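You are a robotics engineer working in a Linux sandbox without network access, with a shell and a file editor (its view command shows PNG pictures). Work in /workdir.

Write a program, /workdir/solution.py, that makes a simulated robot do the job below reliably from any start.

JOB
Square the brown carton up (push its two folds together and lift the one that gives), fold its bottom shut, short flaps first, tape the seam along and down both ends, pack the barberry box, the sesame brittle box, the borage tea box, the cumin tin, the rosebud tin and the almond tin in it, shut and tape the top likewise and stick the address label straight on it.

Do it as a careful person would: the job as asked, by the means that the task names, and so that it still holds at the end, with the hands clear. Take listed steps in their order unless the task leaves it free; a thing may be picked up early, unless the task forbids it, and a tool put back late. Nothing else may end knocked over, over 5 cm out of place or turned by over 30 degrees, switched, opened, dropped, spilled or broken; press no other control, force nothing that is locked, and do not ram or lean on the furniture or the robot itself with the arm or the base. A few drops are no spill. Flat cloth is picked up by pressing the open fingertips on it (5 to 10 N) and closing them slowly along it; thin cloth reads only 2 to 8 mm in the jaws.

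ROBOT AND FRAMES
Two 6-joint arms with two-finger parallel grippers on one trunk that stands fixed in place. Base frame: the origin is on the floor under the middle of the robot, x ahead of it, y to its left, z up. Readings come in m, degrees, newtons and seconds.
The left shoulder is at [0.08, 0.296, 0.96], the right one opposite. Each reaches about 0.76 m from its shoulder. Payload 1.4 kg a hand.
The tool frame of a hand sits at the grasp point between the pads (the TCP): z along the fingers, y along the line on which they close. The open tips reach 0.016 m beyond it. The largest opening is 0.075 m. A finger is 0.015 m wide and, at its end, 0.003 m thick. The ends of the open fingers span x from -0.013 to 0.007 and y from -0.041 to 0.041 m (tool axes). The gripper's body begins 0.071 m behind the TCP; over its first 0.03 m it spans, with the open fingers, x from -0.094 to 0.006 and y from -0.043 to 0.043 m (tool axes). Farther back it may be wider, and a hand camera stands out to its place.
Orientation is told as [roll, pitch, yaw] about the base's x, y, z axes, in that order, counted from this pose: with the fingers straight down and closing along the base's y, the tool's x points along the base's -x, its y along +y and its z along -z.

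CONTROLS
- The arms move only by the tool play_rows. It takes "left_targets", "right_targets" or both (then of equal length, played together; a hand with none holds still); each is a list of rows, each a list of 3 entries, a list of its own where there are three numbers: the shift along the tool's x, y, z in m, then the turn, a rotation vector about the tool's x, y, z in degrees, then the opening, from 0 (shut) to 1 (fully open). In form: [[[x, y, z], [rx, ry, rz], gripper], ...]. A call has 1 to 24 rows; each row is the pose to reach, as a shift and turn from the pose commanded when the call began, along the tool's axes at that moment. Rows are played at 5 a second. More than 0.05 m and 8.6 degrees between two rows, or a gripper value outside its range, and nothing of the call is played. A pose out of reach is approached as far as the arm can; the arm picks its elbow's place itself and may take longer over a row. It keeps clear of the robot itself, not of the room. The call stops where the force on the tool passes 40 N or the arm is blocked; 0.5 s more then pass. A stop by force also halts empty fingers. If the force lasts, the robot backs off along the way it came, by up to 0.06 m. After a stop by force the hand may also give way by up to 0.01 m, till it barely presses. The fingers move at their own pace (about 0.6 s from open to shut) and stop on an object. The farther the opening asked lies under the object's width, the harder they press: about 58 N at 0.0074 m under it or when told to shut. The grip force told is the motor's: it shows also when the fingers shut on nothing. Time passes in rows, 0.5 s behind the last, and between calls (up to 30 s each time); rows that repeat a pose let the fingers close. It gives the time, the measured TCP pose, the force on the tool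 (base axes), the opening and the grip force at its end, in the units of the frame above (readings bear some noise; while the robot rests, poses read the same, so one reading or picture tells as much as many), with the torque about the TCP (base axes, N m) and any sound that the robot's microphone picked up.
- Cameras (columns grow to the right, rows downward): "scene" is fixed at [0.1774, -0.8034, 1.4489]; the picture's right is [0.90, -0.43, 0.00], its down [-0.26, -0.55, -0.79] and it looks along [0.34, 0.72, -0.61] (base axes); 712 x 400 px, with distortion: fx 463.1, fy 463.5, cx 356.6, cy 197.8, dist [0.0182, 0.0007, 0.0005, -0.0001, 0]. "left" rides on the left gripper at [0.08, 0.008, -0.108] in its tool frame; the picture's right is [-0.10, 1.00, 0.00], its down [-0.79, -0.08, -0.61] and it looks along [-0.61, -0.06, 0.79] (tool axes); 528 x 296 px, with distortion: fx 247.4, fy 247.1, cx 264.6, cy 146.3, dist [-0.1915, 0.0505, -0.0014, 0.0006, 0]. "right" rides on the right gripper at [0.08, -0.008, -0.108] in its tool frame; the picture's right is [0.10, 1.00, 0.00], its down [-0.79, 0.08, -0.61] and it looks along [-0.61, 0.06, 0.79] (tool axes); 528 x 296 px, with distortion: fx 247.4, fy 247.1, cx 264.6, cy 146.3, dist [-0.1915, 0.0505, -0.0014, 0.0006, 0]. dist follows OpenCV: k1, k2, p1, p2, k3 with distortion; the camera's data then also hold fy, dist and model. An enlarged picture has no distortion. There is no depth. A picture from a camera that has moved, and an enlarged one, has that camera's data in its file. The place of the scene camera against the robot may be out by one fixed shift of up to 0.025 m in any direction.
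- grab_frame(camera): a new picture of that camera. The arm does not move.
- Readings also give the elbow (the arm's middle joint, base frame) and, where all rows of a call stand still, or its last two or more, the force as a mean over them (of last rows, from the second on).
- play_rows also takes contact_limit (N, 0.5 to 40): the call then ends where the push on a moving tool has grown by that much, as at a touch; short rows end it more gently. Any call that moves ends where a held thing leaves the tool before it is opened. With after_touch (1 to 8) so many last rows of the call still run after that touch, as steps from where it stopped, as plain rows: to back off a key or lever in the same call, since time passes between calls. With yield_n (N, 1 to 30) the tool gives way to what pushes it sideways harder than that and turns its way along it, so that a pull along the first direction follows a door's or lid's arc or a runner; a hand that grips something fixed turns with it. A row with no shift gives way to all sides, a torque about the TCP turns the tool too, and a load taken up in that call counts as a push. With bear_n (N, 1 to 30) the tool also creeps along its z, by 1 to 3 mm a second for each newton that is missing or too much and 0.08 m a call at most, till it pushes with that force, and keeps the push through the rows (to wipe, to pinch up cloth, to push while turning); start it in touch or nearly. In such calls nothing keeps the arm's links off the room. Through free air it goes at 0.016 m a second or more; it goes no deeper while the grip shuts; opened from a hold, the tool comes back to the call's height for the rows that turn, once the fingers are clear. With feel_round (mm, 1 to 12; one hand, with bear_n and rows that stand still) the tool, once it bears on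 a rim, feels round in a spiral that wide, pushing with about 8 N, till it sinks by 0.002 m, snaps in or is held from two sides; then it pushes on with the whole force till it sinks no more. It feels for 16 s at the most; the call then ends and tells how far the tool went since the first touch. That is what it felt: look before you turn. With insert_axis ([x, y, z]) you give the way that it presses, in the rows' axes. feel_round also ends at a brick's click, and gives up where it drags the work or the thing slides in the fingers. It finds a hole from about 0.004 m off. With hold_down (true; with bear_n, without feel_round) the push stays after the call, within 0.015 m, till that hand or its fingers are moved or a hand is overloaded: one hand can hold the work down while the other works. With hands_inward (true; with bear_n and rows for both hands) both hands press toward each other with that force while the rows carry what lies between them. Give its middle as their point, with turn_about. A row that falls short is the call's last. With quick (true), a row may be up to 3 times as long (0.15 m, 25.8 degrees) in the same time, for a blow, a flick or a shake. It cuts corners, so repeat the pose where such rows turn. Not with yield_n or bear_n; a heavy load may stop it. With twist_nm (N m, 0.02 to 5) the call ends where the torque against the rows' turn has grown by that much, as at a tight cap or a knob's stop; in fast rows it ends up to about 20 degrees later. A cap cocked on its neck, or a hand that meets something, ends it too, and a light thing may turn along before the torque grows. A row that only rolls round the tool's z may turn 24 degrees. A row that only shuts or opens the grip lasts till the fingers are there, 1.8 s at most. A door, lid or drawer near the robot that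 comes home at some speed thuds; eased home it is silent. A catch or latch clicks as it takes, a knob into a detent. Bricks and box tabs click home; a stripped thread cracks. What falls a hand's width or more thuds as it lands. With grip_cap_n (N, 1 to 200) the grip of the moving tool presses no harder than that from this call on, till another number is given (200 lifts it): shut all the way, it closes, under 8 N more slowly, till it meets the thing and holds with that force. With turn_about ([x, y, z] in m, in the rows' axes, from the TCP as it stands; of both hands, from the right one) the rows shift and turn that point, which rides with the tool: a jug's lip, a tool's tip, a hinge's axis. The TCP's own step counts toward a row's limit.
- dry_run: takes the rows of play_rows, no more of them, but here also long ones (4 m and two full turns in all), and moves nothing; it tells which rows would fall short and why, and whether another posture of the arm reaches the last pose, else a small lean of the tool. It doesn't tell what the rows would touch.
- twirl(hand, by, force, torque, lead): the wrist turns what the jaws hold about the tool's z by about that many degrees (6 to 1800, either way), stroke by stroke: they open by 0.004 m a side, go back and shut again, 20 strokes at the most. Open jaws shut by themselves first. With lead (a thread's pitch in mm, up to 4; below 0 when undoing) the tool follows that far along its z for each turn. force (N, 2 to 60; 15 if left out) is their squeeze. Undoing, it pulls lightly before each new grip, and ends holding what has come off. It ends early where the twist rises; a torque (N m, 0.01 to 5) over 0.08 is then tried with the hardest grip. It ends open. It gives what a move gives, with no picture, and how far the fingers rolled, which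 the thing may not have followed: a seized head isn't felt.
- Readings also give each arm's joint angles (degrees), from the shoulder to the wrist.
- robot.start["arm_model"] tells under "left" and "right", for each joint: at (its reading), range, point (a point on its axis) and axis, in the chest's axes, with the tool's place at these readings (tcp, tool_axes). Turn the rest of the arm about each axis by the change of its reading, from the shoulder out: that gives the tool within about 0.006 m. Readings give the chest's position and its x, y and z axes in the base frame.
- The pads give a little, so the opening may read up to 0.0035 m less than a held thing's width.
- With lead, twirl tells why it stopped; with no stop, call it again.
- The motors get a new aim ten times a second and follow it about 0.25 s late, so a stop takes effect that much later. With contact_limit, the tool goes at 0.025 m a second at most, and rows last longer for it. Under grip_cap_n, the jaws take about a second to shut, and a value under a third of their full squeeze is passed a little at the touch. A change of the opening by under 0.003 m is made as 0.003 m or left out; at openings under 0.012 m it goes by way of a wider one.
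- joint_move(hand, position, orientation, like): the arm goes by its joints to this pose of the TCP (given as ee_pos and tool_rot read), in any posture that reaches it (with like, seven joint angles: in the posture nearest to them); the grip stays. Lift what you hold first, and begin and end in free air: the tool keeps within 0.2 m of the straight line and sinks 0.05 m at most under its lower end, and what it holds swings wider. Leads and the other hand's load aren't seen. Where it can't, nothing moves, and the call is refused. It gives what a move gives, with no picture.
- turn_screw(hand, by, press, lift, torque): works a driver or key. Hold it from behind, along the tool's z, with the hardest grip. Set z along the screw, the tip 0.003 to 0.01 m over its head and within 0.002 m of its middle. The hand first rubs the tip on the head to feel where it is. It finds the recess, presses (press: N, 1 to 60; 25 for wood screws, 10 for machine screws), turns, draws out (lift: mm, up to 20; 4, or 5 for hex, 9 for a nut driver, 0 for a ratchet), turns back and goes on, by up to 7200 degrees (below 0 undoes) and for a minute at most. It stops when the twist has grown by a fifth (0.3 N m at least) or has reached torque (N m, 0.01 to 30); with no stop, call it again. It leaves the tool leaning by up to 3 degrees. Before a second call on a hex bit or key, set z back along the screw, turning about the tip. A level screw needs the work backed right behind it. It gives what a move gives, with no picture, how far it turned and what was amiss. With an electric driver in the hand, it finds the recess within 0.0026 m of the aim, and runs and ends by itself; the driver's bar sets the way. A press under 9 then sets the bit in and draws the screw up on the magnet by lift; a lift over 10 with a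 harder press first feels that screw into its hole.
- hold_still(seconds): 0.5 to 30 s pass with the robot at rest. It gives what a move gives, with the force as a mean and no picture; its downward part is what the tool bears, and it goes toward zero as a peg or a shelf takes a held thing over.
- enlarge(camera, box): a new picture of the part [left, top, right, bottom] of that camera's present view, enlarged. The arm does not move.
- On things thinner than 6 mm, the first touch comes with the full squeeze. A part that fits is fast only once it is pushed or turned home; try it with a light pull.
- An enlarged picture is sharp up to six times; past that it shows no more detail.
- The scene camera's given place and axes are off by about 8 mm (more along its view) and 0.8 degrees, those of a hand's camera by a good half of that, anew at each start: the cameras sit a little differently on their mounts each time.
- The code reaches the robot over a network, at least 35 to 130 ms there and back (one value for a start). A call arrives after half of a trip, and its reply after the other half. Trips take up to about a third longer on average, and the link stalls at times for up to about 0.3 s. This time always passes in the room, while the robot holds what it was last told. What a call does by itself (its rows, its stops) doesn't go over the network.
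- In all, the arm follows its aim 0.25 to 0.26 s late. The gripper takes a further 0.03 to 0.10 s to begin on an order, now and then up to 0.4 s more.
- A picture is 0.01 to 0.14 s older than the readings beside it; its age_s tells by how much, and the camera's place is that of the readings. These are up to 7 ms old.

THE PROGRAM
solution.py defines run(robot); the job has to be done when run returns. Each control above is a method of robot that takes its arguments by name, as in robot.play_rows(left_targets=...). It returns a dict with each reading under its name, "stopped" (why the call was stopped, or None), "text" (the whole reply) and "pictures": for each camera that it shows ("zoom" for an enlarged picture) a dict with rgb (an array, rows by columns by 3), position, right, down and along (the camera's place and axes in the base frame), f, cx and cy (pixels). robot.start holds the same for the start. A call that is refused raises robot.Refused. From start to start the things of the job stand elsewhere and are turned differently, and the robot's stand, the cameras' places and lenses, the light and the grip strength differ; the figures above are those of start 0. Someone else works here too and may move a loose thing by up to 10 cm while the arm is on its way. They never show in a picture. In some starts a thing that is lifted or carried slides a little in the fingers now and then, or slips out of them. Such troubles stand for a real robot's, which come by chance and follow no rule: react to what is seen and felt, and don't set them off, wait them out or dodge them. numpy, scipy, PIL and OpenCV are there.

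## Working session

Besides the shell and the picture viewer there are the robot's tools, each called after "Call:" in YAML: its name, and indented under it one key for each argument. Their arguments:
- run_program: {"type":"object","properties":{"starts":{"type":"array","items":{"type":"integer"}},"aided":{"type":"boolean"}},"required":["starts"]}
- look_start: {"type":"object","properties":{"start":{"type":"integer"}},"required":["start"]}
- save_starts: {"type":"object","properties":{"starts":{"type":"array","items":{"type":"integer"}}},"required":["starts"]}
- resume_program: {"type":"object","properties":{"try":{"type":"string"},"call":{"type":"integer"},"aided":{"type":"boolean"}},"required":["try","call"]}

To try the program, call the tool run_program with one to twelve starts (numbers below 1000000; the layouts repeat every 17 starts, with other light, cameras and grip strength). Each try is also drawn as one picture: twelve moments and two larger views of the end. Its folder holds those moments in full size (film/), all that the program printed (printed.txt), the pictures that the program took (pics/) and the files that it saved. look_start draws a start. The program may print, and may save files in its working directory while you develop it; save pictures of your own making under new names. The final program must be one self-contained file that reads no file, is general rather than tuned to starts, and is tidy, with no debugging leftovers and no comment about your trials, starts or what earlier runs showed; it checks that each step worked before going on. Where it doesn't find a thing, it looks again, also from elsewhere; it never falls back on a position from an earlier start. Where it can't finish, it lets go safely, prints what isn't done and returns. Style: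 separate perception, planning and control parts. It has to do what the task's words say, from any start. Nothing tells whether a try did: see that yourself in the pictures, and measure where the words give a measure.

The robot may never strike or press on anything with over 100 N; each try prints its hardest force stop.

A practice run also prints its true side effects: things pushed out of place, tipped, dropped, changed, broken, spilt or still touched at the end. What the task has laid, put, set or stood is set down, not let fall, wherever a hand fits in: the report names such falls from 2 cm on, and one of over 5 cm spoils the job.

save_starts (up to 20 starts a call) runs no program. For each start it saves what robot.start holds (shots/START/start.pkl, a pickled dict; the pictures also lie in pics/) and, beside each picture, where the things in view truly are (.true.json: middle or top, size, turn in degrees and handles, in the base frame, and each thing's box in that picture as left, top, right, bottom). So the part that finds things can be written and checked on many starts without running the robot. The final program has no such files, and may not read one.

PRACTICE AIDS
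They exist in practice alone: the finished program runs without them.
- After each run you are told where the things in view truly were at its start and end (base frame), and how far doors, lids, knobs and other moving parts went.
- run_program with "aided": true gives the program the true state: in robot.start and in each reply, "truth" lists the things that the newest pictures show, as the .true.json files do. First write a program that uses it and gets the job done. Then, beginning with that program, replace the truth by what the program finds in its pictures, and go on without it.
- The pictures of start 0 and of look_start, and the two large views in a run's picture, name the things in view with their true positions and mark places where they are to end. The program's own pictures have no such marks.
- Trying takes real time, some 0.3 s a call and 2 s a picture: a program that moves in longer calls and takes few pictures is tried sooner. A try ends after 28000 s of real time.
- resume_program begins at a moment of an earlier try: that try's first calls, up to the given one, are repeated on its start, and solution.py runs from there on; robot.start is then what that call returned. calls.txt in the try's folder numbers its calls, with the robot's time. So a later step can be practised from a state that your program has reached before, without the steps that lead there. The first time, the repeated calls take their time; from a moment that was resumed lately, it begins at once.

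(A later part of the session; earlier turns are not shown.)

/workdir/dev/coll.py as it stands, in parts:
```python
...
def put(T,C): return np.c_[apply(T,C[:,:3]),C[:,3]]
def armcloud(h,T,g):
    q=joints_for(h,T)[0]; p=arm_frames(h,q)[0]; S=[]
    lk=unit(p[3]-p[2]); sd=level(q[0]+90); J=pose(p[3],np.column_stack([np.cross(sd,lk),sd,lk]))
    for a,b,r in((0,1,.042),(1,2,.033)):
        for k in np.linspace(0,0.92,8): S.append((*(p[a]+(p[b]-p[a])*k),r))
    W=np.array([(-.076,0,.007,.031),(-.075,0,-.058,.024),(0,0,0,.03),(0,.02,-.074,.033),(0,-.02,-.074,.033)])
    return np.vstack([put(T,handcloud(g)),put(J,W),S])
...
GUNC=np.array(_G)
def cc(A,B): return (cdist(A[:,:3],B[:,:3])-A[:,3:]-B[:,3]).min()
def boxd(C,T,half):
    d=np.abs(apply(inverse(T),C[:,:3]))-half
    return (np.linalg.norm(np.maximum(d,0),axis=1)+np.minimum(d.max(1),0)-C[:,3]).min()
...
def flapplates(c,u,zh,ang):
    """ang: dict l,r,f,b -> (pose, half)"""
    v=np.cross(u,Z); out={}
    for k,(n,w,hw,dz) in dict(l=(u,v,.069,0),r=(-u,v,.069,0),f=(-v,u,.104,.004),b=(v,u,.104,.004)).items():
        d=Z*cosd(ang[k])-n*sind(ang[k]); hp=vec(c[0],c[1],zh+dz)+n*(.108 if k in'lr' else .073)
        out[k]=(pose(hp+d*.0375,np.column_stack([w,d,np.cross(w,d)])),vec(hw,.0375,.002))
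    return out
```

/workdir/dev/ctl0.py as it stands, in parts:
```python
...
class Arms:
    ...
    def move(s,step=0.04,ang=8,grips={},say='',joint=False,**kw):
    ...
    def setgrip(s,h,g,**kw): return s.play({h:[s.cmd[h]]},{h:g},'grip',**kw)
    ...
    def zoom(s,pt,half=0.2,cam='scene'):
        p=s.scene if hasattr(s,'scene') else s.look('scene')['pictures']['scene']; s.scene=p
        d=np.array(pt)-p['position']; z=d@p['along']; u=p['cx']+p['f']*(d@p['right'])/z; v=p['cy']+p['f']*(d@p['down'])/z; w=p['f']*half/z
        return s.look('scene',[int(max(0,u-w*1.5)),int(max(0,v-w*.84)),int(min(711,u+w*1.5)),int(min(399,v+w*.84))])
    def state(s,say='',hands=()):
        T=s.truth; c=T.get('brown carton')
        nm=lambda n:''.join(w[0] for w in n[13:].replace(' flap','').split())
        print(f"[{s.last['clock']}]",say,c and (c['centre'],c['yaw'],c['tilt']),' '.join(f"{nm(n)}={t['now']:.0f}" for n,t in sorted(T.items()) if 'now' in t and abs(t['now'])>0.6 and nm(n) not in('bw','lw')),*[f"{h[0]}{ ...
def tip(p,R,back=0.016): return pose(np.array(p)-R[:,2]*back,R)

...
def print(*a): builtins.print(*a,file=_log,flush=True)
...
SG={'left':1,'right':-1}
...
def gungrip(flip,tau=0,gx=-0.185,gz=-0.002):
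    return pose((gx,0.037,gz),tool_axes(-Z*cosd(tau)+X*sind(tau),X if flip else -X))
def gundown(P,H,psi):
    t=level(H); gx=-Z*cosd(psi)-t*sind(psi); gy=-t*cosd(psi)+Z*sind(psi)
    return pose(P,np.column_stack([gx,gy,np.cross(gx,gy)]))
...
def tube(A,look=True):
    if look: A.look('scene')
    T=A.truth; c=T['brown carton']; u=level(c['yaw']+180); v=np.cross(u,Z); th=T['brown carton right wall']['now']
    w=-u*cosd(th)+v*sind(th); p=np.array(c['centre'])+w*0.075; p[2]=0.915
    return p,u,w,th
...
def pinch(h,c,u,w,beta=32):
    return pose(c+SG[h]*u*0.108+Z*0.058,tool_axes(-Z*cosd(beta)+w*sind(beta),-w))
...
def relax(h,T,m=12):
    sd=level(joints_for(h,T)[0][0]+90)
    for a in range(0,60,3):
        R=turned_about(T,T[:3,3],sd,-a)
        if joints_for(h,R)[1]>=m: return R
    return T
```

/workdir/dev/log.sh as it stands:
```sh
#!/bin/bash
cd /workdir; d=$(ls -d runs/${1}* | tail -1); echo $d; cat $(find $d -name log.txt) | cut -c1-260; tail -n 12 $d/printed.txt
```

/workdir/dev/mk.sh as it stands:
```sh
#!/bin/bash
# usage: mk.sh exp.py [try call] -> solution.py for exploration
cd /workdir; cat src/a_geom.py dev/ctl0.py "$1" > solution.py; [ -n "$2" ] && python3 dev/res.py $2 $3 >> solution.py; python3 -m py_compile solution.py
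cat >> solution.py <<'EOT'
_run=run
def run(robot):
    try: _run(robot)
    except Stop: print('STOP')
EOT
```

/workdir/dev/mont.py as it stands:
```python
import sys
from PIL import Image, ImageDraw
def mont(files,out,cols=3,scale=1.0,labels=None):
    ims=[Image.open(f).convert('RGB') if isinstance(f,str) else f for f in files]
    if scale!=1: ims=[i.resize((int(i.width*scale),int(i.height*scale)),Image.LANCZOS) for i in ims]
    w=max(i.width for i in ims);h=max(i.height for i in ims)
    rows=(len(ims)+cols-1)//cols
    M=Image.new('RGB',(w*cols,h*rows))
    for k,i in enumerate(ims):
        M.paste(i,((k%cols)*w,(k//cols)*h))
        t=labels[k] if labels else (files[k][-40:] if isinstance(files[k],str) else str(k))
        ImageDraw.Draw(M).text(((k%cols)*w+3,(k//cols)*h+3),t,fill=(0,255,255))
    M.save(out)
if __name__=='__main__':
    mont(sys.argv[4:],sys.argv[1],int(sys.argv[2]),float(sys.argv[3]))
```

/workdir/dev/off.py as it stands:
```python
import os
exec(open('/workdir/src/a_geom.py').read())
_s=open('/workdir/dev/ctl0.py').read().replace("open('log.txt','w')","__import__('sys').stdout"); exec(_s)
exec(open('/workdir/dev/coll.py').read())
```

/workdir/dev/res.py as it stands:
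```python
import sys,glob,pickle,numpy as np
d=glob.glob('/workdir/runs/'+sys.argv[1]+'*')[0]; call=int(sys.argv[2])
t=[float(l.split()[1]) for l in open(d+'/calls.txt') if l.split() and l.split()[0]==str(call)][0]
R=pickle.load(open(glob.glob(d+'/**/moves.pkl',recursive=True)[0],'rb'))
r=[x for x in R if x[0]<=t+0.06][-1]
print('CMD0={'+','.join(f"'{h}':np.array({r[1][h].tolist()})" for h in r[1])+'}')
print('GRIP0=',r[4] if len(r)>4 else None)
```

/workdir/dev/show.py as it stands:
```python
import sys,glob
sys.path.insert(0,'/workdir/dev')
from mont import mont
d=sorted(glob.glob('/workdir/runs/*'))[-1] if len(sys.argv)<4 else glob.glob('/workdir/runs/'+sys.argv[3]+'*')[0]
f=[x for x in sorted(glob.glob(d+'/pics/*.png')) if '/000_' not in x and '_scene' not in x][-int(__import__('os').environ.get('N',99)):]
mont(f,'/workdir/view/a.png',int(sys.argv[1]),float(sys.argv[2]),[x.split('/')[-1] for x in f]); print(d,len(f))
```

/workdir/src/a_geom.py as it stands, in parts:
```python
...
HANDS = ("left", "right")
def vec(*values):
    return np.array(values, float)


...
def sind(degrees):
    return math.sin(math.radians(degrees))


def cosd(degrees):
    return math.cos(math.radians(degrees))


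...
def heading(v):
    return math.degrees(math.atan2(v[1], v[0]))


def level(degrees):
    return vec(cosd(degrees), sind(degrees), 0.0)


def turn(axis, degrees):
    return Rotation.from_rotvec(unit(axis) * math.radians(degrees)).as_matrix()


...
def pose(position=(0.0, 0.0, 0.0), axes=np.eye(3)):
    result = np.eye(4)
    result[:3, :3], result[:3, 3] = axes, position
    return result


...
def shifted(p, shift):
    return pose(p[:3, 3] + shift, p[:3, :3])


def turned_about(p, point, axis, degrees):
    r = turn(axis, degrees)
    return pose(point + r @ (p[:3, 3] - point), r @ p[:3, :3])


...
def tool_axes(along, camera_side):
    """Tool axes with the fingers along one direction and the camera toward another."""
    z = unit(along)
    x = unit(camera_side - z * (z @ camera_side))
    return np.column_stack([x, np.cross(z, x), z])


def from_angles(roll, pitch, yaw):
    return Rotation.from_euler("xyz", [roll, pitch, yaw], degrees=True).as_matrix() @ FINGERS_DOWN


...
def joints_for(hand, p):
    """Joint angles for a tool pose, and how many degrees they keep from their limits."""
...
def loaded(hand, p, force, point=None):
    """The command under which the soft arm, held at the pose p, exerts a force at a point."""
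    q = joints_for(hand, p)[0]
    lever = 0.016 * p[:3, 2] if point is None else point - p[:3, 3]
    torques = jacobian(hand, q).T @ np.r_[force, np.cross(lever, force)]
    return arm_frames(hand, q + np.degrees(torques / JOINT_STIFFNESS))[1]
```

```bash
cd /workdir; dev/log.sh; N=6 python3 dev/show.py 2 0.75
```

```text
runs/032_start13
[86.3] free ([0.325, 0.065, 0.866], -90.0, 90) bt=1 fb=1 rw=52
[90.9] above ([0.325, 0.065, 0.866], -90.0, 90) bt=1 fb=1 rw=52 l[0.3831 0.1275 1.0562] F[ 0.6  0.  -0.5] r[ 0.3857 -0.0878  1.0564] F[0.3 0.7 0.4]
[97.4] pinched ([0.324, 0.064, 0.867], -88.0, 90) bt=1 lb=1 lt=-1 rb=-1 rw=51 l[0.3837 0.1312 0.9709] F[0.7 0.3 0.9] r[ 0.3795 -0.0939  0.9728] F[-0.2 -0.2 -0.3]
0.0029 0.0029
[99.8] square ([0.346, -0.004, 0.867], -81.0, 90) bt=1 lt=-1 rb=1 rw=85 l[0.4065 0.1135 0.9724] F[ 1.6 -0.7  0.8] r[ 0.4276 -0.1154  0.9702] F[6.  3.3 2.2]
[104.4] released ([0.326, -0.009, 0.867], -71.0, 90) bt=1 lt=-1 rb=1 rt=1 rw=74 l[0.4108 0.1106 1.0173] F[-1.9 -0.2 -0.8] r[ 0.4255 -0.1153  0.9677] F[ 0.4  0.1 12.7]
[107.7] 0 ([0.326, -0.008, 0.866], -71.0, 90) bt=1 lt=-1 rb=1 rt=1 rw=74 l[0.3454 0.0927 0.9917] F[-0.9  0.9 -1.5] r[ 0.4257 -0.1149  0.9676] F[-0.1 -1.  13.5]
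[109.1] 20 ([0.326, -0.008, 0.866], -71.0, 90) bt=1 lt=-1 rb=1 rt=1 rw=74 l[0.353  0.0643 0.9922] F[-1.1  1.8 -0.5] r[ 0.4256 -0.1147  0.9677] F[ 0.3 -0.3 12.9]
[110.3] 40 ([0.326, -0.008, 0.866], -71.0, 90) bt=1 lt=-1 rb=1 rt=1 rw=74 l[0.3562 0.0513 0.9754] F[0.7 0.6 0.6] r[ 0.4256 -0.1147  0.9677] F[-1.  -0.4 12.5]
[111.5] 60 ([0.326, -0.008, 0.866], -71.0, 90) bt=1 lt=-1 rb=1 rt=1 rw=74 l[0.3555 0.0475 0.9528] F[-2.2  1.5 -0.7] r[ 0.4256 -0.1147  0.9677] F[-0.4 -1.2 12.8]
[112.9] 80 ([0.326, -0.008, 0.866], -71.0, 90) bt=1 lt=-1 rb=1 rt=1 rw=74 l[0.3547 0.0457 0.9294] F[-3.4  3.  -0.7] r[ 0.4257 -0.1147  0.9677] F[ 0.5 -0.2 13.6]
[114.4] 100 ([0.326, -0.008, 0.866], -71.0, 90) bt=1 lb=1 lt=-1 rb=1 rt=1 rw=74 l[0.3559 0.05   0.9194] F[-1.7  1.6  5.7] r[ 0.4257 -0.1147  0.9677] F[ 0.4 -0.4 13. ]
[115.6] 115 ([0.326, -0.008, 0.866], -71.0, 90) bt=1 lb=1 lt=-1 rb=1 rt=1 rw=74 l[0.3571 0.0552 0.9165] F[-2.   0.9 12.1] r[ 0.4258 -0.1147  0.9677] F[-0.3  0.4 13.6]
[116.8] 130 ([0.328, -0.008, 0.866], -71.0, 90) bt=1 lb=-3 lt=-1 rb=1 rt=1 rw=74 l[0.3602 0.0635 0.9143] F[-0.7 -1.5 16.6] r[ 0.4268 -0.1142  0.9674] F[ 0.5 -0.7 13. ]
[120.2] up ([0.328, -0.008, 0.866], -71.0, 90) bt=1 lb=1 lt=-1 rb=1 rt=1 rw=74
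/workdir/runs/032_start13 6
```

View /workdir/view/a.png

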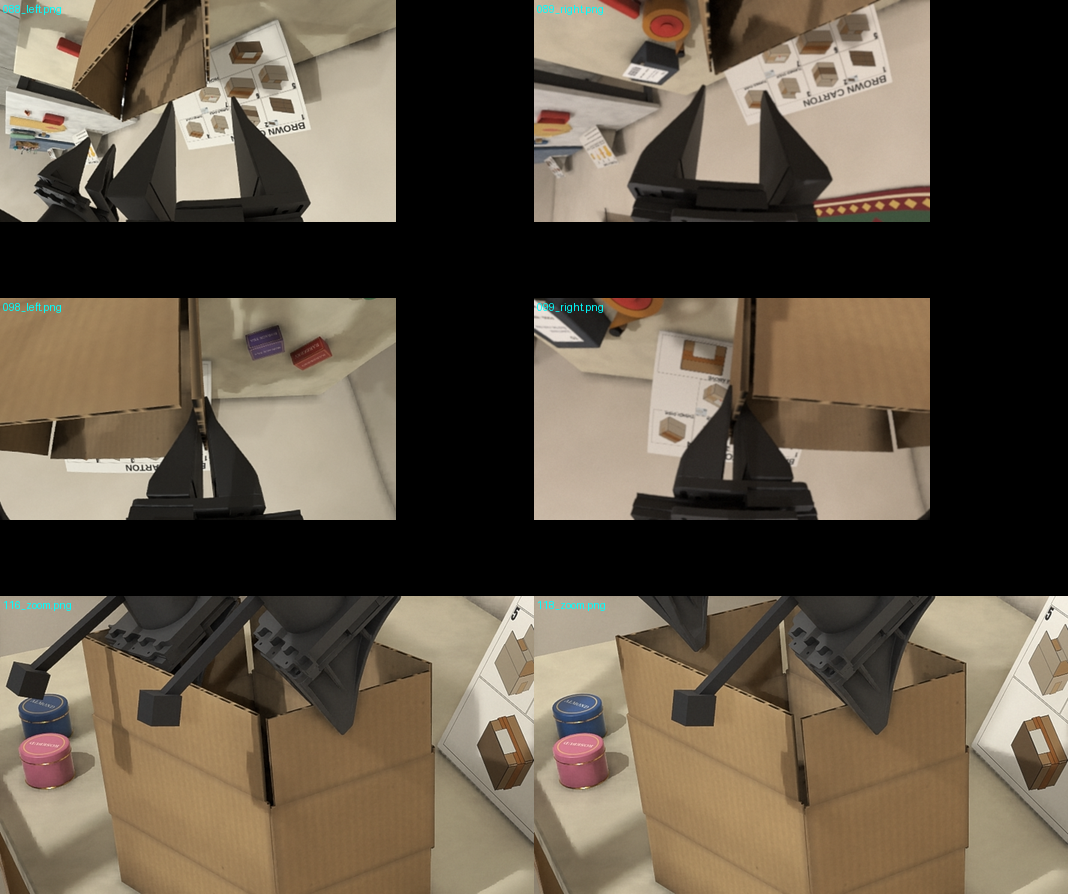

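```bash
cd /workdir; cat >> dev/ctl0.py <<'EOF'
def foldpose(h,c,u,a,lam,beta,g,r=0.052,dv=0.0):
    """outer fingertip on the outer face of the short flap; lam>0 leans outward"""
    s=SG[h]*u; v=np.cross(u,Z); n=s*cosd(a)+Z*sind(a)
    R=turn(np.cross(Z,s),lam)@tool_axes(-Z*cosd(beta)+v*sind(beta),-v); y=R[:,1]*np.sign(R[:,1]@s)
    p=c+s*0.108+v*dv+(Z*cosd(a)-s*sind(a))*r+n*0.002
    return pose(p-R[:,2]*0.016-y*max(g*0.0375,0.002),R),p,-n
def foldrow(h,c,u,a,g,dv=0.0,F=None):
    lam=np.interp(a,[0,14,35,70,130],[0,-14,-3,12,5]); beta=np.interp(a,[20,80],[32,20])
    T,p,n=foldpose(h,c,u,a,lam,beta,g,dv=dv); F=np.interp(a,[0,14,90],[0,4.5,7]) if F is None else F
    return loaded(h,T,n*F,p),n*F,T
EOF
cat > dev/c1.py <<'EOF'
def run(robot):
    A=Arms(robot); A.setgrip('right',1.0); A.move(right=shifted(turned_about(A.cmd['right'],A.cmd['right'][:3,3],Y,-15),Z*0.08))
    c,u,w,th=tube(A); A.state('free')
    pin=lambda h,c,u,w: shifted(pinch(h,c,u,w),Z*0.008-w*0.008)
    P={h:pin(h,c,u,w) for h in HANDS}
    A.move(**{h:relax(h,shifted(P[h],Z*0.08)) for h in HANDS},joint=True,grips={'left':0.6,'right':0.6})
    A.move(**{h:[relax(h,shifted(P[h],Z*0.04),6),P[h]] for h in HANDS},step=0.02); A.move(**P,grips={'left':0,'right':0},grip_cap_n=25); A.move(**P); A.state('pinched',HANDS)
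    c2=vec(0.42,0,0.915); u2=level(95)
    W={h:[] for h in HANDS}
    for k in np.linspace(0,1,9)[1:]:
        uu=level(heading(u)+(95-heading(u))*k); t=th+(90-th)*k; ww=-uu*cosd(t)+np.cross(uu,Z)*sind(t)
        for h in HANDS: W[h].append(pin(h,c+(c2-c)*k+Z*0.008*(k<1),uu,ww))
    A.move(**W,step=0.015)
    dv=0; v=np.cross(u2,Z)
    for k in range(3):
        th=tube(A)[3]; A.state('square',HANDS); dv+=(90-th)*0.0036
        if abs(90-th)<1: break
        A.move(**{h:shifted(W[h][-1],SG[h]*v*dv/2) for h in HANDS})
    h,o='left','right'; PR=A.cmd[o]
    for a,g in ((7,0),(14,0),(20,0.25),(30,0.55),(45,0.55),(60,0.55),(75,0.55),(90,0.55),(105,0.55),(120,0.55),(135,0.55)):
        C,f,T=foldrow(h,c2,u2,a,g,dv/2); f[2]=0
        A.move(left=C,right=loaded(o,PR,-f-Z*4),grips={h:g},step=0.008); A.state(a,HANDS[:1])
    A.zoom(c2,0.15)
    A.move(left=[foldrow(h,c2,u2,a,g,dv/2,0)[0] for a in(110,90,70,50,35)],step=0.015); A.state('up'); A.zoom(c2,0.15)
EOF
cat > /tmp/t.py <<'EOF'
exec(open('/workdir/dev/off.py').read())
c=vec(0.42,0,0.915); u=level(95); w=np.cross(u,Z)
for h,o in (HANDS,HANDS[::-1]):
    P=pinch(o,c,u,w); out=[]
    for a,g in ((0,0),(14,0),(20,.25),(30,.55),(60,.55),(90,.55),(120,.55),(135,.55)):
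        Cm,f,T=foldrow(h,c,u,a,g); C=armcloud(h,T,g); pl=flapplates(c,u,0.915,dict(l=0,r=0,f=0,b=0))
        out.append((a,round(joints_for(h,Cm)[1]),round(1000*cc(armcloud(h,Cm,g),armcloud(o,loaded(o,P,-f*vec(1,1,0)),0))),*[round(1000*boxd(C,*pl[k])) for k in 'fb']))
    print(' ',h,out)
EOF
python3 /tmp/t.py; dev/mk.sh dev/c1.py 018 65
```

```text
  left [(0, 39, 80, 40, 61), (14, 30, 1, 33, 61), (20, 32, -2, 34, 60), (30, 33, -6, 36, 58), (60, 38, 30, 37, 40), (90, 37, 55, 33, 15), (120, 37, 67, 9, 5), (135, 38, 79, 0, 5)]
  right [(0, 43, 80, 40, 61), (14, 37, -3, 33, 61), (20, 38, -7, 34, 60), (30, 37, -10, 36, 58), (60, 39, 32, 37, 40), (90, 37, 52, 33, 15), (120, 39, 63, 9, 5), (135, 40, 74, 0, 5)]
```

```bash
cd /workdir; sed -i 's/lam=np.interp(a,\[0,14,35,70,130\],\[0,-14,-3,12,5\]); beta=np.interp(a,\[20,80\],\[32,20\])/lam=np.interp(a,[0,12,30,70,130],[0,-5,8,14,8]); beta=np.interp(a,[20,80],[32,21])/' dev/ctl0.py; sed -i 's/((7,0),(14,0),(20,0.25)/((6,0),(12,0),(18,0.25)/' dev/c1.py; python3 /tmp/t.py;  dev/mk.sh dev/c1.py 018 65
```

```text
  left [(0, 39, 80, 40, 61), (14, 39, 35, 39, 61), (20, 42, 37, 39, 61), (30, 45, 41, 38, 59), (60, 43, 46, 35, 39), (90, 41, 64, 31, 16), (120, 41, 77, 9, 7), (135, 42, 90, -1, 7)]
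  right [(0, 43, 80, 40, 61), (14, 43, 34, 39, 61), (20, 45, 35, 39, 61), (30, 46, 39, 38, 59), (60, 43, 47, 35, 39), (90, 40, 60, 31, 16), (120, 42, 72, 9, 7), (135, 44, 85, -1, 7)]
```

Call:
resume_program:
  try: "018_start13"
  call: 65
  aided: true

```text
start 13: the program ran to its end; ended at 117 s after 28 calls; force stops 0; side effects: pc carton right bottom is still touched; picture: runs/033_start13/film.png
truly, at the start (base frame, m): brown carton middle [0.398, 0.084, 0.742], turned -90.0 degrees; barberry box middle [0.627, 0.404, 0.758], turned -34.0 degrees; brown carton inside top [0.353, 0.084, 0.818], turned -90.0 degrees; sesame brittle box middle [0.387, 0.292, 0.755], turned 38.0 degrees; borage tea box middle [0.587, 0.266, 0.76], turned -62.0 degrees; cumin tin middle [0.424, 0.397, 0.759], turned -56.0 degrees; rosebud tin middle [0.282, 0.316, 0.76], turned 137.0 degrees; almond tin middle [0.305, 0.409, 0.76], turned -60.0 degrees; address label middle [0.558, -0.449, 0.815], turned -81.0 degrees; brown carton back bottom flap middle [0.308, -0.065, 0.751], turned to 0.0 degrees (shut 90.0, open 0.0); brown carton right bottom flap middle [0.311, -0.1, 0.744], turned to -0.0 degrees (shut 90.0, open 0.0); brown carton front bottom flap middle [0.309, 0.085, 0.742], turned to 0.0 degrees (shut 90.0, open 0.0); brown carton left bottom flap middle [0.313, 0.12, 0.748], turned to 0.0 degrees (shut 90.0, open 0.0); brown carton back wall middle [0.397, -0.066, 0.751], turned to 178.0 degrees (shut 90.0, open 0.0); brown carton right wall middle [0.396, -0.101, 0.744], turned to 2.0 degrees (shut 90.0, open 0.0); brown carton left wall middle [0.398, 0.119, 0.748], turned to 2.0 degrees (shut 90.0, open 0.0)
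truly, at the end (base frame, m): brown carton middle [0.342, -0.006, 0.868], turned -84.0 degrees; barberry box middle [0.627, 0.404, 0.758], turned -34.0 degrees; sesame brittle box middle [0.387, 0.292, 0.755], turned 38.0 degrees; borage tea box middle [0.587, 0.266, 0.76], turned -62.0 degrees; cumin tin middle [0.424, 0.397, 0.759], turned -56.0 degrees; rosebud tin middle [0.282, 0.316, 0.76], turned 137.0 degrees; almond tin middle [0.305, 0.409, 0.76], turned -60.0 degrees; address label middle [0.558, -0.449, 0.815], turned -81.0 degrees; brown carton right bottom flap middle [0.429, -0.113, 0.951], turned to 2.1 degrees (shut 90.0, open 0.0); brown carton left bottom flap middle [0.41, 0.071, 0.915], turned to 90.3 degrees (shut 90.0, open 0.0); brown carton back bottom flap middle [0.495, 0.001, 0.957], turned to -0.1 degrees (shut 90.0, open 0.0); brown carton front bottom flap middle [0.341, -0.007, 0.957], turned to -0.4 degrees (shut 90.0, open 0.0); brown carton right wall middle [0.429, -0.113, 0.866], turned to 87.4 degrees (shut 90.0, open 0.0); brown carton left wall middle [0.408, 0.109, 0.869], turned to 87.4 degrees (shut 90.0, open 0.0); brown carton back wall middle [0.495, 0.002, 0.868], turned to 92.6 degrees (shut 90.0, open 0.0); brown carton left top flap middle [0.408, 0.111, 0.784], turned to -1.4 degrees (shut 90.0, open 0.0)
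truly, parts that move: brown carton back bottom flap turns from 90 (shut) to 0 (open) degrees: 0 at the start, -0.1 to 2.8 on the way, -0.1 at the end; brown carton right bottom flap turns from 90 (shut) to 0 (open) degrees: -0 at the start, -0.6 to 2.7 on the way, 2.1 at the end; brown carton front bottom flap turns from 90 (shut) to 0 (open) degrees: 0 at the start, -0.6 to 1 on the way, -0.4 at the end; brown carton left bottom flap turns from 90 (shut) to 0 (open) degrees: 0 at the start, 0 to 145 on the way, 90.3 at the end; brown carton back wall turns from 90 (shut) to 0 (open) degrees: 178 at the start, 89.4 to 178 on the way, 92.6 at the end; brown carton right wall turns from 90 (shut) to 0 (open) degrees: 2 at the start, 2 to 90.6 on the way, 87.4 at the end; brown carton left wall turns from 90 (shut) to 0 (open) degrees: 2 at the start, 2 to 90.6 on the way, 87.4 at the end; brown carton back top flap turns from 90 (shut) to 0 (open) degrees: 1.2 at the start, 1.2 to 1.2 on the way, 1.2 at the end
```

```bash
cd /workdir; dev/log.sh; N=2 python3 dev/show.py 2 0.75
```

```text
runs/033_start13
[86.3] free ([0.325, 0.065, 0.866], -90.0, 90) bt=1 fb=1 rw=52
[96.4] pinched ([0.325, 0.064, 0.867], -87.0, 90) bt=1 lb=1 rw=50 l[0.3772 0.1357 0.9788] F[0.3 1.2 0.1] r[ 0.3743 -0.088   0.979 ] F[-0.7 -1.7  0.7]
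[98.6] square ([0.346, -0.004, 0.867], -81.0, 90) bt=1 rb=2 rw=85 l[0.3989 0.1127 0.9798] F[-3.1  2.9 -2.6] r[ 0.4194 -0.1146  0.9765] F[6.4 2.6 0.8]
[99.7] square ([0.346, -0.006, 0.867], -84.0, 90) bt=1 lb=1 rb=2 rw=88 l[0.406  0.1125 0.9797] F[-3.   2.5 -0.9] r[ 0.4117 -0.1175  0.9756] F[3.4 0.2 1.3]
[100.6] square ([0.346, -0.006, 0.867], -86.0, 90) bt=1 lb=1 rb=2 rw=90 l[0.4083 0.1123 0.9795] F[-5.2  3.3 -1.2] r[ 0.4096 -0.1177  0.9759] F[ 2.3 -1.3 -1.1]
[101.9] 6 ([0.348, -0.006, 0.866], -86.0, 90) bt=1 lb=3 rb=2 rw=90 l[0.4103 0.107  0.9795] F[-1.8  3.8 -0.5]
[103.1] 12 ([0.348, -0.006, 0.866], -87.0, 90) bt=1 lb=7 rb=3 rw=91 l[0.4106 0.1022 0.9795] F[-2.9  5.6 -0.2]
[104.2] 18 ([0.347, -0.004, 0.866], -87.0, 90) bt=1 lb=17 rb=3 rw=91 l[0.4128 0.0882 0.978 ] F[1.9 1.2 4.4]
[105.5] 30 ([0.347, -0.004, 0.866], -87.0, 90) bt=1 lb=32 rb=3 rw=90 l[0.4146 0.0685 0.9742] F[1.7 1.6 4.7]
[106.5] 45 ([0.347, -0.004, 0.866], -87.0, 90) bt=1 lb=48 rb=3 rw=90 l[0.4149 0.0586 0.9659] F[-2.1  4.4  3.8]
[107.7] 60 ([0.347, -0.004, 0.866], -87.0, 90) bt=1 lb=65 rb=3 rw=90 l[0.4158 0.0513 0.9547] F[-2.1  3.2  2.9]
[108.9] 75 ([0.346, -0.004, 0.866], -87.0, 90) bt=1 lb=84 rb=2 rw=90 l[0.4162 0.0479 0.9394] F[-0.8  0.6  3.5]
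[110.1] 90 ([0.346, -0.004, 0.866], -87.0, 90) bt=1 lb=102 rb=2 rw=90 l[0.4159 0.0472 0.9246] F[1.4 0.4 5.9]
[111.3] 105 ([0.346, -0.004, 0.866], -87.0, 90) bt=1 lb=119 rb=2 rw=90 l[0.4162 0.0522 0.9107] F[ 1.1 -0.5  5. ]
[112.5] 120 ([0.345, -0.004, 0.866], -87.0, 90) bt=1 lb=136 rb=1 rw=90 l[0.4157 0.0593 0.8986] F[ 5.4 -3.8  5.3]
[113.7] 135 ([0.345, -0.004, 0.866], -86.0, 90) bt=1 lb=145 rb=1 rw=90 l[0.4156 0.066  0.8918] F[-2.4 -2.   4.7]
[117.0] up ([0.342, -0.006, 0.868], -84.0, 90) bt=1 lb=90 rb=2 rw=87
/workdir/runs/033_start13 2
```

View /workdir/view/a.png

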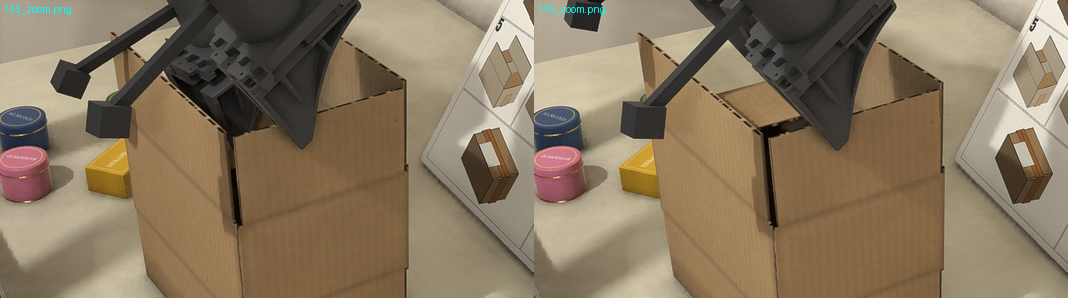

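```bash
cd /workdir
cat > /tmp/t.py <<'EOF'
exec(open('/workdir/dev/off.py').read())
import itertools
def path(c,H):
    t=level(H); P=[gundown(c-t*0.122-Z*0.05,H,-5),gundown(c-t*0.11+Z*0.012,H,0)]
    P+=[gundown(c+t*s+Z*0.012,H,p) for s,p in((-0.06,5),(0,20),(0.06,40),(0.11,50))]+[gundown(c+t*0.122-Z*0.06,H,55),gundown(c+t*0.122-Z*0.06,H,25)]
    return P
for H,x,y,tau in((105,.5,-.1,0),(120,.45,0,10),(120,.48,-.08,10),(135,.45,0,10),(135,.45,.08,10),(135,.45,-.08,10),(150,.44,0,20),(150,.44,.08,20),(160,.42,0.05,15)):
  for zt in (0.921,0.846):
    c=vec(x,y,zt); F=gungrip(True,tau); Gs=path(c,H); u=level(H); v=np.cross(u,Z)
    m=min(joints_for('right',G@F)[1] for G in Gs); C=[np.vstack([armcloud('right',G@F,0.3)[::2],put(G,GUNC)]) for G in Gs]; CA=np.vstack(C)
    best=[]
    for du,ld,lam,cam in itertools.product((-0.06,0,0.06),(-15,15,45),(25,40,55),range(0,360,90)):
        d=level(H-90+ld); R=tool_axes(-Z*cosd(lam)-d*sind(lam),level(H+cam)); T=tip(c+u*du+v*0.058,R); ml=joints_for('left',T)[1]
        if ml<10: continue
        L=armcloud('left',T,0)
        if L[:,2].min()<zt-0.008: continue
        best.append((round(cc(L[::2],CA)*1000),round(ml),du,ld,lam,cam))
    best.sort(reverse=True); print(H,x,y,zt,'right margin',round(m),best[:2])
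EOF
python3 /tmp/t.py
```

```text
105 0.5 -0.1 0.921 right margin 38 []
105 0.5 -0.1 0.846 right margin 24 []
120 0.45 0 0.921 right margin 32 []
120 0.45 0 0.846 right margin 32 [(-26, 21, 0.06, 45, 25, 90), (-27, 20, 0.06, 45, 40, 0)]
120 0.48 -0.08 0.921 right margin 38 []
120 0.48 -0.08 0.846 right margin 35 []
135 0.45 0 0.921 right margin 43 [(2, 34, 0.06, 45, 55, 0), (0, 34, 0.06, 45, 40, 90)]
135 0.45 0 0.846 right margin 32 [(18, 34, 0.06, 45, 55, 0), (17, 48, 0.06, 45, 40, 90)]
135 0.45 0.08 0.921 right margin 42 [(-32, 22, 0.06, 45, 40, 0), (-34, 21, 0.06, 45, 25, 90)]
135 0.45 0.08 0.846 right margin 42 [(-12, 35, 0.06, 45, 25, 90), (-13, 37, 0.06, 45, 40, 0)]
135 0.45 -0.08 0.921 right margin 40 [(27, 38, 0.06, 45, 55, 0), (27, 38, 0, 45, 55, 0)]
135 0.45 -0.08 0.846 right margin 21 [(28, 49, 0.06, 45, 40, 0), (28, 39, 0, 45, 55, 0)]
150 0.44 0 0.921 right margin 41 [(30, 44, -0.06, 45, 55, 0), (30, 31, -0.06, 45, 40, 0)]
150 0.44 0 0.846 right margin 36 [(30, 51, -0.06, 45, 40, 0), (30, 44, -0.06, 45, 55, 0)]
150 0.44 0.08 0.921 right margin 34 [(7, 36, 0.06, 45, 55, 0), (6, 46, 0.06, 45, 40, 90)]
150 0.44 0.08 0.846 right margin 45 [(18, 50, 0.06, 45, 40, 90), (18, 36, 0.06, 45, 55, 0)]
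160 0.42 0.05 0.921 right margin 36 [(30, 50, -0.06, 45, 40, 0), (30, 46, -0.06, 45, 55, 0)]
160 0.42 0.05 0.846 right margin 24 [(31, 18, -0.06, 15, 25, 0), (30, 58, -0.06, 45, 40, 0)]
```

```bash
cd /workdir; cat >> dev/ctl0.py <<'EOF'
def backpinch(c,u,du=0.06,lam=28):
    return pose(c+u*du+np.cross(u,Z)*0.075+Z*0.068,tool_axes(-Z*cosd(lam)-u*sind(lam),u))
def longrow(h,c,u,b,F,r=0.058,lam=30,beta=15,du=0.0):
    s=SG[h]*np.cross(u,Z); n=s*cosd(b)+Z*sind(b)
    R=turn(np.cross(Z,s),lam)@tool_axes(-Z*cosd(beta)-u*sind(beta),u)
    p=c+Z*0.004+s*0.075+u*du+(Z*cosd(b)-s*sind(b))*r+n*0.004
    return loaded(h,tip(p,R),-n*F)
def spanrow(c,u,b,F,du=0.075,r=0.055,beta=30):
    R=tool_axes(-Z*cosd(beta)-u*sind(beta),u); half=0.075-r*sind(b)+0.002*cosd(b)
    return loaded('left',tip(c+u*du+Z*(0.004+r*cosd(b)+0.005),R),-Z*F),min(1,half/0.0375)
EOF
cat > dev/c2.py <<'EOF'
def run(robot):
    A=Arms(robot); c,u,w,th=tube(A); A.state('start',HANDS)
    B=backpinch(c,u)
    A.move(left=[shifted(A.cmd['left'],Z*0.06),relax('left',shifted(B,Z*0.06))],grips={'left':0.6}); A.move(left=[relax('left',shifted(B,Z*0.04),5),B],step=0.02); A.setgrip('left',0.0); A.move(left=B); A.state('anchored',HANDS); print(A.last['left_grip_width'])
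    c2=vec(0.42,0,0.915); u2=level(95); h,o='right','left'; dv=-0.005
    for a,g in ((6,0),(12,0),(18,0.25),(30,0.55),(45,0.55),(60,0.55),(75,0.55),(90,0.55),(105,0.55),(120,0.55),(135,0.55)):
        C,f,T=foldrow(h,c2,u2,a,g,dv); f[2]=0
        A.move(right=C,left=loaded(o,B,-f-Z*4),grips={h:g},step=0.008)
        if a in(18,60,105,135): A.state(a,HANDS[1:])
    A.move(right=[foldrow(h,c2,u2,a,g,dv,0)[0] for a in(110,90,70,50,35)],left=B,step=0.015); A.move(right=shifted(A.cmd[h],Z*0.07)); A.move(right=pose((0.33,-0.25,1.0),from_angles(0,-25,0)),joint=True,grips={h:0})
    c,u,w,th=tube(A); A.state('up')
    c3=vec(0.44,0,0.915); u3=level(150)
    A.move(left=[backpinch(c+(c3-c)*k+Z*0.002,level(heading(u)+(150-heading(u))*k)) for k in np.linspace(0.1,1,10)],step=0.015); A.setgrip('left',0.6); A.move(left=relax('left',shifted(A.cmd['left'],Z*0.05)))
    c,u,w,th=tube(A); A.state('turned'); print(c)
    S={h:longrow(h,c,u,-20,0) for h in HANDS}
    A.move(**{h:relax(h,shifted(S[h],Z*0.06)) for h in HANDS},grips={'left':0,'right':0},joint=True); A.move(**S,step=0.02)
    for b,F in((0,1),(15,5),(30,6),(50,7),(70,8),(90,9)):
        A.move(**{h:longrow(h,c,u,b,F) for h in HANDS},step=0.008); A.state(b,HANDS)
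    A.zoom(c,0.15)
    A.move(**{h:[longrow(h,c,u,b,0) for b in(70,50,30)] for h in HANDS},step=0.015); A.state('up')
    A.move(right=shifted(A.cmd['right'],Z*0.04-Y*0.08),left=shifted(A.cmd['left'],Z*0.04)); A.zoom(c,0.15)
EOF
cat > /tmp/t.py <<'EOF'
exec(open('/workdir/dev/off.py').read())
c=vec(0.42,0,0.915); u=level(95); B=backpinch(c,u); print(joints_for('left',B))
print([round(1000*cc(armcloud('right',foldrow('right',c,u,a,g)[0],g),armcloud('left',loaded('left',B,-foldrow('right',c,u,a,g)[1]),0))) for a,g in ((12,0),(30,.55),(60,.55),(90,.55),(135,.55))])
c=vec(0.44,0,0.915); u=level(150); print(joints_for('left',backpinch(c,u)))
for b,F in((-20,0),(0,1),(15,5),(30,6),(50,7),(70,8),(90,9)):
    T={h:longrow(h,c,u,b,F) for h in HANDS}; print(b,[round(joints_for(h,T[h])[1]) for h in HANDS],round(1000*cc(*[armcloud(h,T[h],0) for h in HANDS])))
print([round(joints_for('left',spanrow(c,u,b,18)[0])[1]) for b in (30,60,90)])
EOF
python3 /tmp/t.py; tail -1 runs/033*/calls.txt;  dev/mk.sh dev/c2.py 033 93
```

```text
(array([-24.5348,  45.9708,  39.5949,  79.747 , -24.1085,  57.3122]), np.float64(8.252982370178643))
[21, 14, 15, 10, 46]
(array([-29.2166,  15.9694,  87.2822,  48.7506,  -0.3678,   0.6917]), np.float64(39.24943031179771))
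-20 [-8, 51] 191
0 [-7, 51] 142
15 [-1, 53] 80
30 [5, 53] 55
50 [12, 52] 41
70 [18, 52] 48
90 [23, 52] 67
[34, 38, 44]
93 117.1 s enlarge
```

```bash
cd /workdir; sed -i 's/r=0.058,lam=30,beta=15,du=0.0/r=0.058,lam=28,beta=32,du=0.0/; s/def backpinch(c,u,du=0.06,lam=28)/def backpinch(c,u,du=0.065,lam=36)/' dev/ctl0.py; python3 /tmp/t.py; dev/mk.sh dev/c2.py 033 93
```

```text
(array([-21.471 ,  38.553 ,  54.3492,  69.1531, -31.7465,  58.3877]), np.float64(18.84685481275649))
[40, 32, 29, 29, 64]
(array([-29.1543,   7.957 ,  99.8898,  36.1562,  -0.4971,   0.6842]), np.float64(51.84382819839897))
-20 [40, 50] 184
0 [41, 49] 137
15 [41, 47] 75
30 [43, 47] 51
50 [46, 46] 34
70 [50, 46] 33
90 [54, 47] 53
[34, 38, 44]
```

Call:
resume_program:
  try: "033_start13"
  call: 93
  aided: true

```text
start 13: the program ran to its end; ended at 168 s after 37 calls; force stops 0; side effects: none; picture: runs/034_start13/film.png
truly, at the start (base frame, m): brown carton middle [0.398, 0.084, 0.742], turned -90.0 degrees; barberry box middle [0.627, 0.404, 0.758], turned -34.0 degrees; brown carton inside top [0.353, 0.084, 0.818], turned -90.0 degrees; sesame brittle box middle [0.387, 0.292, 0.755], turned 38.0 degrees; borage tea box middle [0.587, 0.266, 0.76], turned -62.0 degrees; cumin tin middle [0.424, 0.397, 0.759], turned -56.0 degrees; rosebud tin middle [0.282, 0.316, 0.76], turned 137.0 degrees; almond tin middle [0.305, 0.409, 0.76], turned -60.0 degrees; address label middle [0.558, -0.449, 0.815], turned -81.0 degrees; brown carton back bottom flap middle [0.308, -0.065, 0.751], turned to 0.0 degrees (shut 90.0, open 0.0); brown carton right bottom flap middle [0.311, -0.1, 0.744], turned to -0.0 degrees (shut 90.0, open 0.0); brown carton front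 bottom flap middle [0.309, 0.085, 0.742], turned to 0.0 degrees (shut 90.0, open 0.0); brown carton left bottom flap middle [0.313, 0.12, 0.748], turned to 0.0 degrees (shut 90.0, open 0.0); brown carton back wall middle [0.397, -0.066, 0.751], turned to 178.0 degrees (shut 90.0, open 0.0); brown carton right wall middle [0.396, -0.101, 0.744], turned to 2.0 degrees (shut 90.0, open 0.0); brown carton left wall middle [0.398, 0.119, 0.748], turned to 2.0 degrees (shut 90.0, open 0.0)
truly, at the end (base frame, m): brown carton middle [0.402, -0.099, 0.866], turned -11.0 degrees; barberry box middle [0.627, 0.404, 0.758], turned -34.0 degrees; sesame brittle box middle [0.387, 0.292, 0.755], turned 38.0 degrees; borage tea box middle [0.587, 0.266, 0.76], turned -62.0 degrees; cumin tin middle [0.424, 0.397, 0.759], turned -56.0 degrees; rosebud tin middle [0.282, 0.316, 0.76], turned 137.0 degrees; almond tin middle [0.305, 0.409, 0.76], turned -60.0 degrees; address label middle [0.558, -0.449, 0.815], turned -81.0 degrees; brown carton back bottom flap middle [0.437, 0.049, 0.955], turned to 1.2 degrees (shut 90.0, open 0.0); brown carton front bottom flap middle [0.402, -0.099, 0.955], turned to 1.1 degrees (shut 90.0, open 0.0); brown carton right bottom flap middle [0.493, -0.037, 0.922], turned to 77.5 degrees (shut 90.0, open 0.0); brown carton back wall middle [0.437, 0.05, 0.866], turned to 92.4 degrees (shut 90.0, open 0.0); brown carton left bottom flap middle [0.346, -0.012, 0.922], turned to 77.2 degrees (shut 90.0, open 0.0); brown carton right wall middle [0.529, -0.045, 0.866], turned to 87.6 degrees (shut 90.0, open 0.0); brown carton left wall middle [0.31, -0.004, 0.866], turned to 87.6 degrees (shut 90.0, open 0.0); brown carton back top flap middle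 [0.437, 0.049, 0.778], turned to 1.3 degrees (shut 90.0, open 0.0)
truly, parts that move: brown carton back bottom flap turns from 90 (shut) to 0 (open) degrees: 0 at the start, -0.9 to 13 on the way, 1.2 at the end; brown carton right bottom flap turns from 90 (shut) to 0 (open) degrees: -0 at the start, -0.6 to 149.2 on the way, 77.5 at the end; brown carton front bottom flap turns from 90 (shut) to 0 (open) degrees: 0 at the start, -0.6 to 13.6 on the way, 1.1 at the end; brown carton left bottom flap turns from 90 (shut) to 0 (open) degrees: 0 at the start, 0 to 145 on the way, 77.2 at the end; brown carton back wall turns from 90 (shut) to 0 (open) degrees: 178 at the start, 89.4 to 178 on the way, 92.4 at the end; brown carton right wall turns from 90 (shut) to 0 (open) degrees: 2 at the start, 2 to 90.6 on the way, 87.6 at the end; brown carton left wall turns from 90 (shut) to 0 (open) degrees: 2 at the start, 2 to 90.6 on the way, 87.6 at the end; brown carton back top flap turns from 90 (shut) to 0 (open) degrees: 1.2 at the start, 0.4 to 3.9 on the way, 1.3 at the end
```

```bash
cd /workdir; dev/log.sh; N=2 python3 dev/show.py 2 0.75
```

```text
runs/034_start13
[117.1] start ([0.342, -0.006, 0.868], -84.0, 90) lb=90 rb=2 rw=87 l[0.4194 0.0602 0.9747] F[ 2.9 -2.3  0.8] r[ 0.4092 -0.123   0.975 ] F[-0.4  1.6  2.4]
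[125.9] anchored ([0.339, -0.01, 0.868], -83.0, 90) bb=1 lb=90 rb=3 rw=87 l[0.4862 0.0701 0.9815] F[-1.1 -0.7 -0.3] r[ 0.4087 -0.1252  0.9752] F[0.6 1.  2.6]
0.0029
[130.3] 18 ([0.341, -0.006, 0.867], -84.0, 90) bb=1 lb=90 rb=21 rw=87 r[ 0.4053 -0.0924  0.9732] F[ 3.1 -0.4  3.7]
[133.6] 60 ([0.341, -0.006, 0.866], -85.0, 90) bb=1 lb=90 rb=56 rw=87 r[ 0.4045 -0.0605  0.9581] F[ 1.2 -3.6  5.7]
[137.2] 105 ([0.341, -0.006, 0.866], -84.0, 90) bb=1 lb=78 rb=113 rw=87 r[ 0.4079 -0.0554  0.9128] F[1.4 0.7 4.4]
[139.6] 135 ([0.34, -0.006, 0.866], -83.0, 90) bb=1 lb=78 rb=149 rt=1 rw=87 r[ 0.4094 -0.0737  0.8883] F[2.6 3.6 2.1]
[145.5] up ([0.34, -0.009, 0.867], -83.0, 90) lb=78 rb=106 rt=1 rw=87
[150.9] turned ([0.394, -0.067, 0.866], -29.0, 90) bb=-1 lb=78 lt=-1 rb=103 rt=1 rw=87
[ 0.4333 -0.0031  0.915 ]
[155.8] 0 ([0.394, -0.068, 0.866], -30.0, 90) bb=2 fb=2 lb=78 lt=-1 rb=78 rt=1 rw=88 l[0.4679 0.0783 0.9852] F[2.8 0.7 1. ] r[ 0.3831 -0.0749  0.9894] F[ 0.6  0.  -0.1]
[157.5] 15 ([0.395, -0.068, 0.866], -31.0, 90) bb=12 fb=13 lb=78 lt=-1 rb=78 rt=1 rw=90 l[0.4605 0.0686 0.9838] F[-0.1  6.1 -0.7] r[ 0.3901 -0.0634  0.9881] F[-3.5 -5.3  1.9]
[158.7] 30 ([0.397, -0.067, 0.866], -31.0, 90) bb=13 bt=2 fb=14 lb=78 lt=-1 rb=78 rt=1 rw=90 l[0.462  0.068  0.9813] F[3.1 8.  4.7] r[ 0.3919 -0.0616  0.9843] F[-8.2 -9.2  4.6]
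[160.1] 50 ([0.397, -0.067, 0.866], -31.0, 90) bb=13 bt=2 fb=13 ft=-1 lb=78 lt=-1 rb=78 rt=1 rw=90 l[0.4687 0.0655 0.9672] F[4.6 9.7 7.2] r[ 0.3902 -0.0686  0.9526] F[ -7.7 -13.    3.7]
[161.7] 70 ([0.396, -0.068, 0.866], -31.0, 90) bb=11 bt=2 fb=5 lb=78 lt=-1 rb=78 rt=1 rw=90 l[0.4731 0.0655 0.9472] F[5.1 9.6 7.5] r[ 0.384  -0.0729  0.9314] F[ -5.5 -10.1  12.6]
[163.5] 90 ([0.398, -0.065, 0.866], -31.0, 90) bb=10 bt=4 fb=4 lb=78 lt=-1 rb=78 rt=1 rw=90 l[0.4765 0.0707 0.9332] F[ 6.3  9.9 13.9] r[ 0.3859 -0.0709  0.9288] F[-8.5 -9.5 22.9]
[166.4] up ([0.387, -0.058, 0.895], -34.0, 86) bb=4 bt=4 fb=2 ft=-1 lb=78 lt=-1 rb=78 rt=1 rw=90
/workdir/runs/034_start13 2
```

View /workdir/view/a.png

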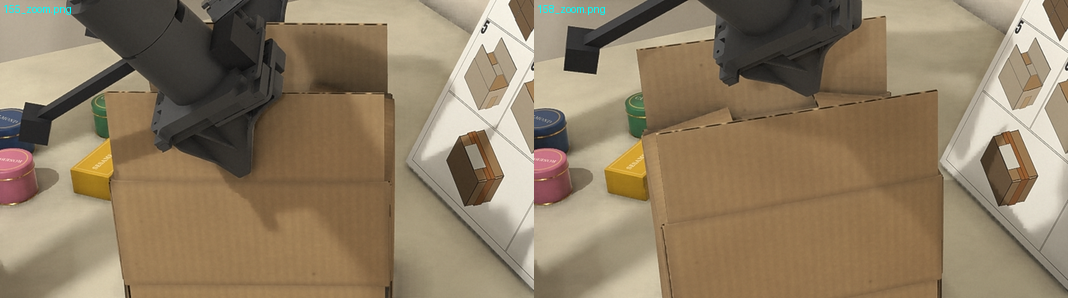

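```bash
cd /workdir
cat >> dev/ctl0.py <<'EOF'
def longfold(h,sgn,c,u,b,lam,g,du=0.088,beta=42,r=0.054):
    """hand on the long flap at side sgn (+1 back); lean beta toward its own end; outer fingertip on the outer face"""
    s=sgn*np.cross(u,Z); e=SG[h]*u; n=s*cosd(b)+Z*sind(b)
    R=turn(np.cross(Z,s),lam)@tool_axes(-Z*cosd(beta)-e*sind(beta),e); y=R[:,1]*np.sign(R[:,1]@s)
    p=c+Z*0.004+s*0.075+e*du+(Z*cosd(b)-s*sind(b))*r+n*0.002
    return pose(p-R[:,2]*0.016-y*max(g*0.0375,0.002),R),p,-n
def spanshort(c,u,depth,dv=-0.025,beta=22,lam=0,sgn=-1):
    v=np.cross(u,Z); R=turn(np.cross(Z,u),lam)@tool_axes(-Z*cosd(beta)-sgn*v*sind(beta),sgn*v)
    return tip(c-sgn*v*dv-Z*depth,R)
EOF
cat > /tmp/t.py <<'EOF'
exec(open('/workdir/dev/off.py').read())
import itertools
for H in (95,120,150):
 c=vec(0.43,0,0.915); u=level(H)
 for h,o in (HANDS,HANDS[::-1]):
  for sgn in (1,-1):
   best=[]
   for du,beta,dv,bs,lam in itertools.product((0.09,),(40,50,60),(-0.025,-0.01),(20,),(0,8)):
    S=spanshort(c,u,0.012,dv,bs,lam*SG[o],-sgn); CS=armcloud(o,S,1.0); m=joints_for(o,S)[1]; cl=[]; fl=[]
    for b in (0,20,40):
        T=longfold(h,sgn,c,u,b,-b*1.1,0,du,beta)[0]; C=armcloud(h,T,0); m=min(m,joints_for(h,T)[1]); cl.append(cc(C,CS))
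        pl=flapplates(c,u,0.915,dict(l=90,r=90,f=b*(sgn<0),b=b*(sgn>0))); fl+=[boxd(CS,*pl['f']),boxd(CS,*pl['b']),boxd(C,*pl['f' if sgn>0 else 'b'])]
    if m>5: best.append((round(1000*min(cl)),round(m),round(1000*min(fl)),du,beta,dv,lam))
   best.sort(reverse=True); print(H,h,'folds',sgn,best[:3])
EOF
python3 /tmp/t.py
```

```text
95 left folds 1 [(46, 31, 2, 0.09, 60, -0.025, 8), (42, 31, 0, 0.09, 60, -0.01, 8), (41, 29, 2, 0.09, 50, -0.025, 8)]
95 left folds -1 []
95 right folds 1 [(46, 13, 2, 0.09, 60, -0.025, 8), (42, 13, 0, 0.09, 60, -0.01, 8), (31, 7, 2, 0.09, 50, -0.025, 8)]
95 right folds -1 []
120 left folds 1 [(46, 27, 2, 0.09, 60, -0.025, 8), (42, 34, 2, 0.09, 50, -0.025, 8), (42, 27, 0, 0.09, 60, -0.01, 8)]
120 left folds -1 []
120 right folds 1 []
120 right folds -1 []
150 left folds 1 [(46, 30, 2, 0.09, 60, -0.025, 8), (42, 30, 2, 0.09, 50, -0.025, 8), (42, 28, 0, 0.09, 60, -0.01, 8)]
150 left folds -1 []
150 right folds 1 []
150 right folds -1 []
```

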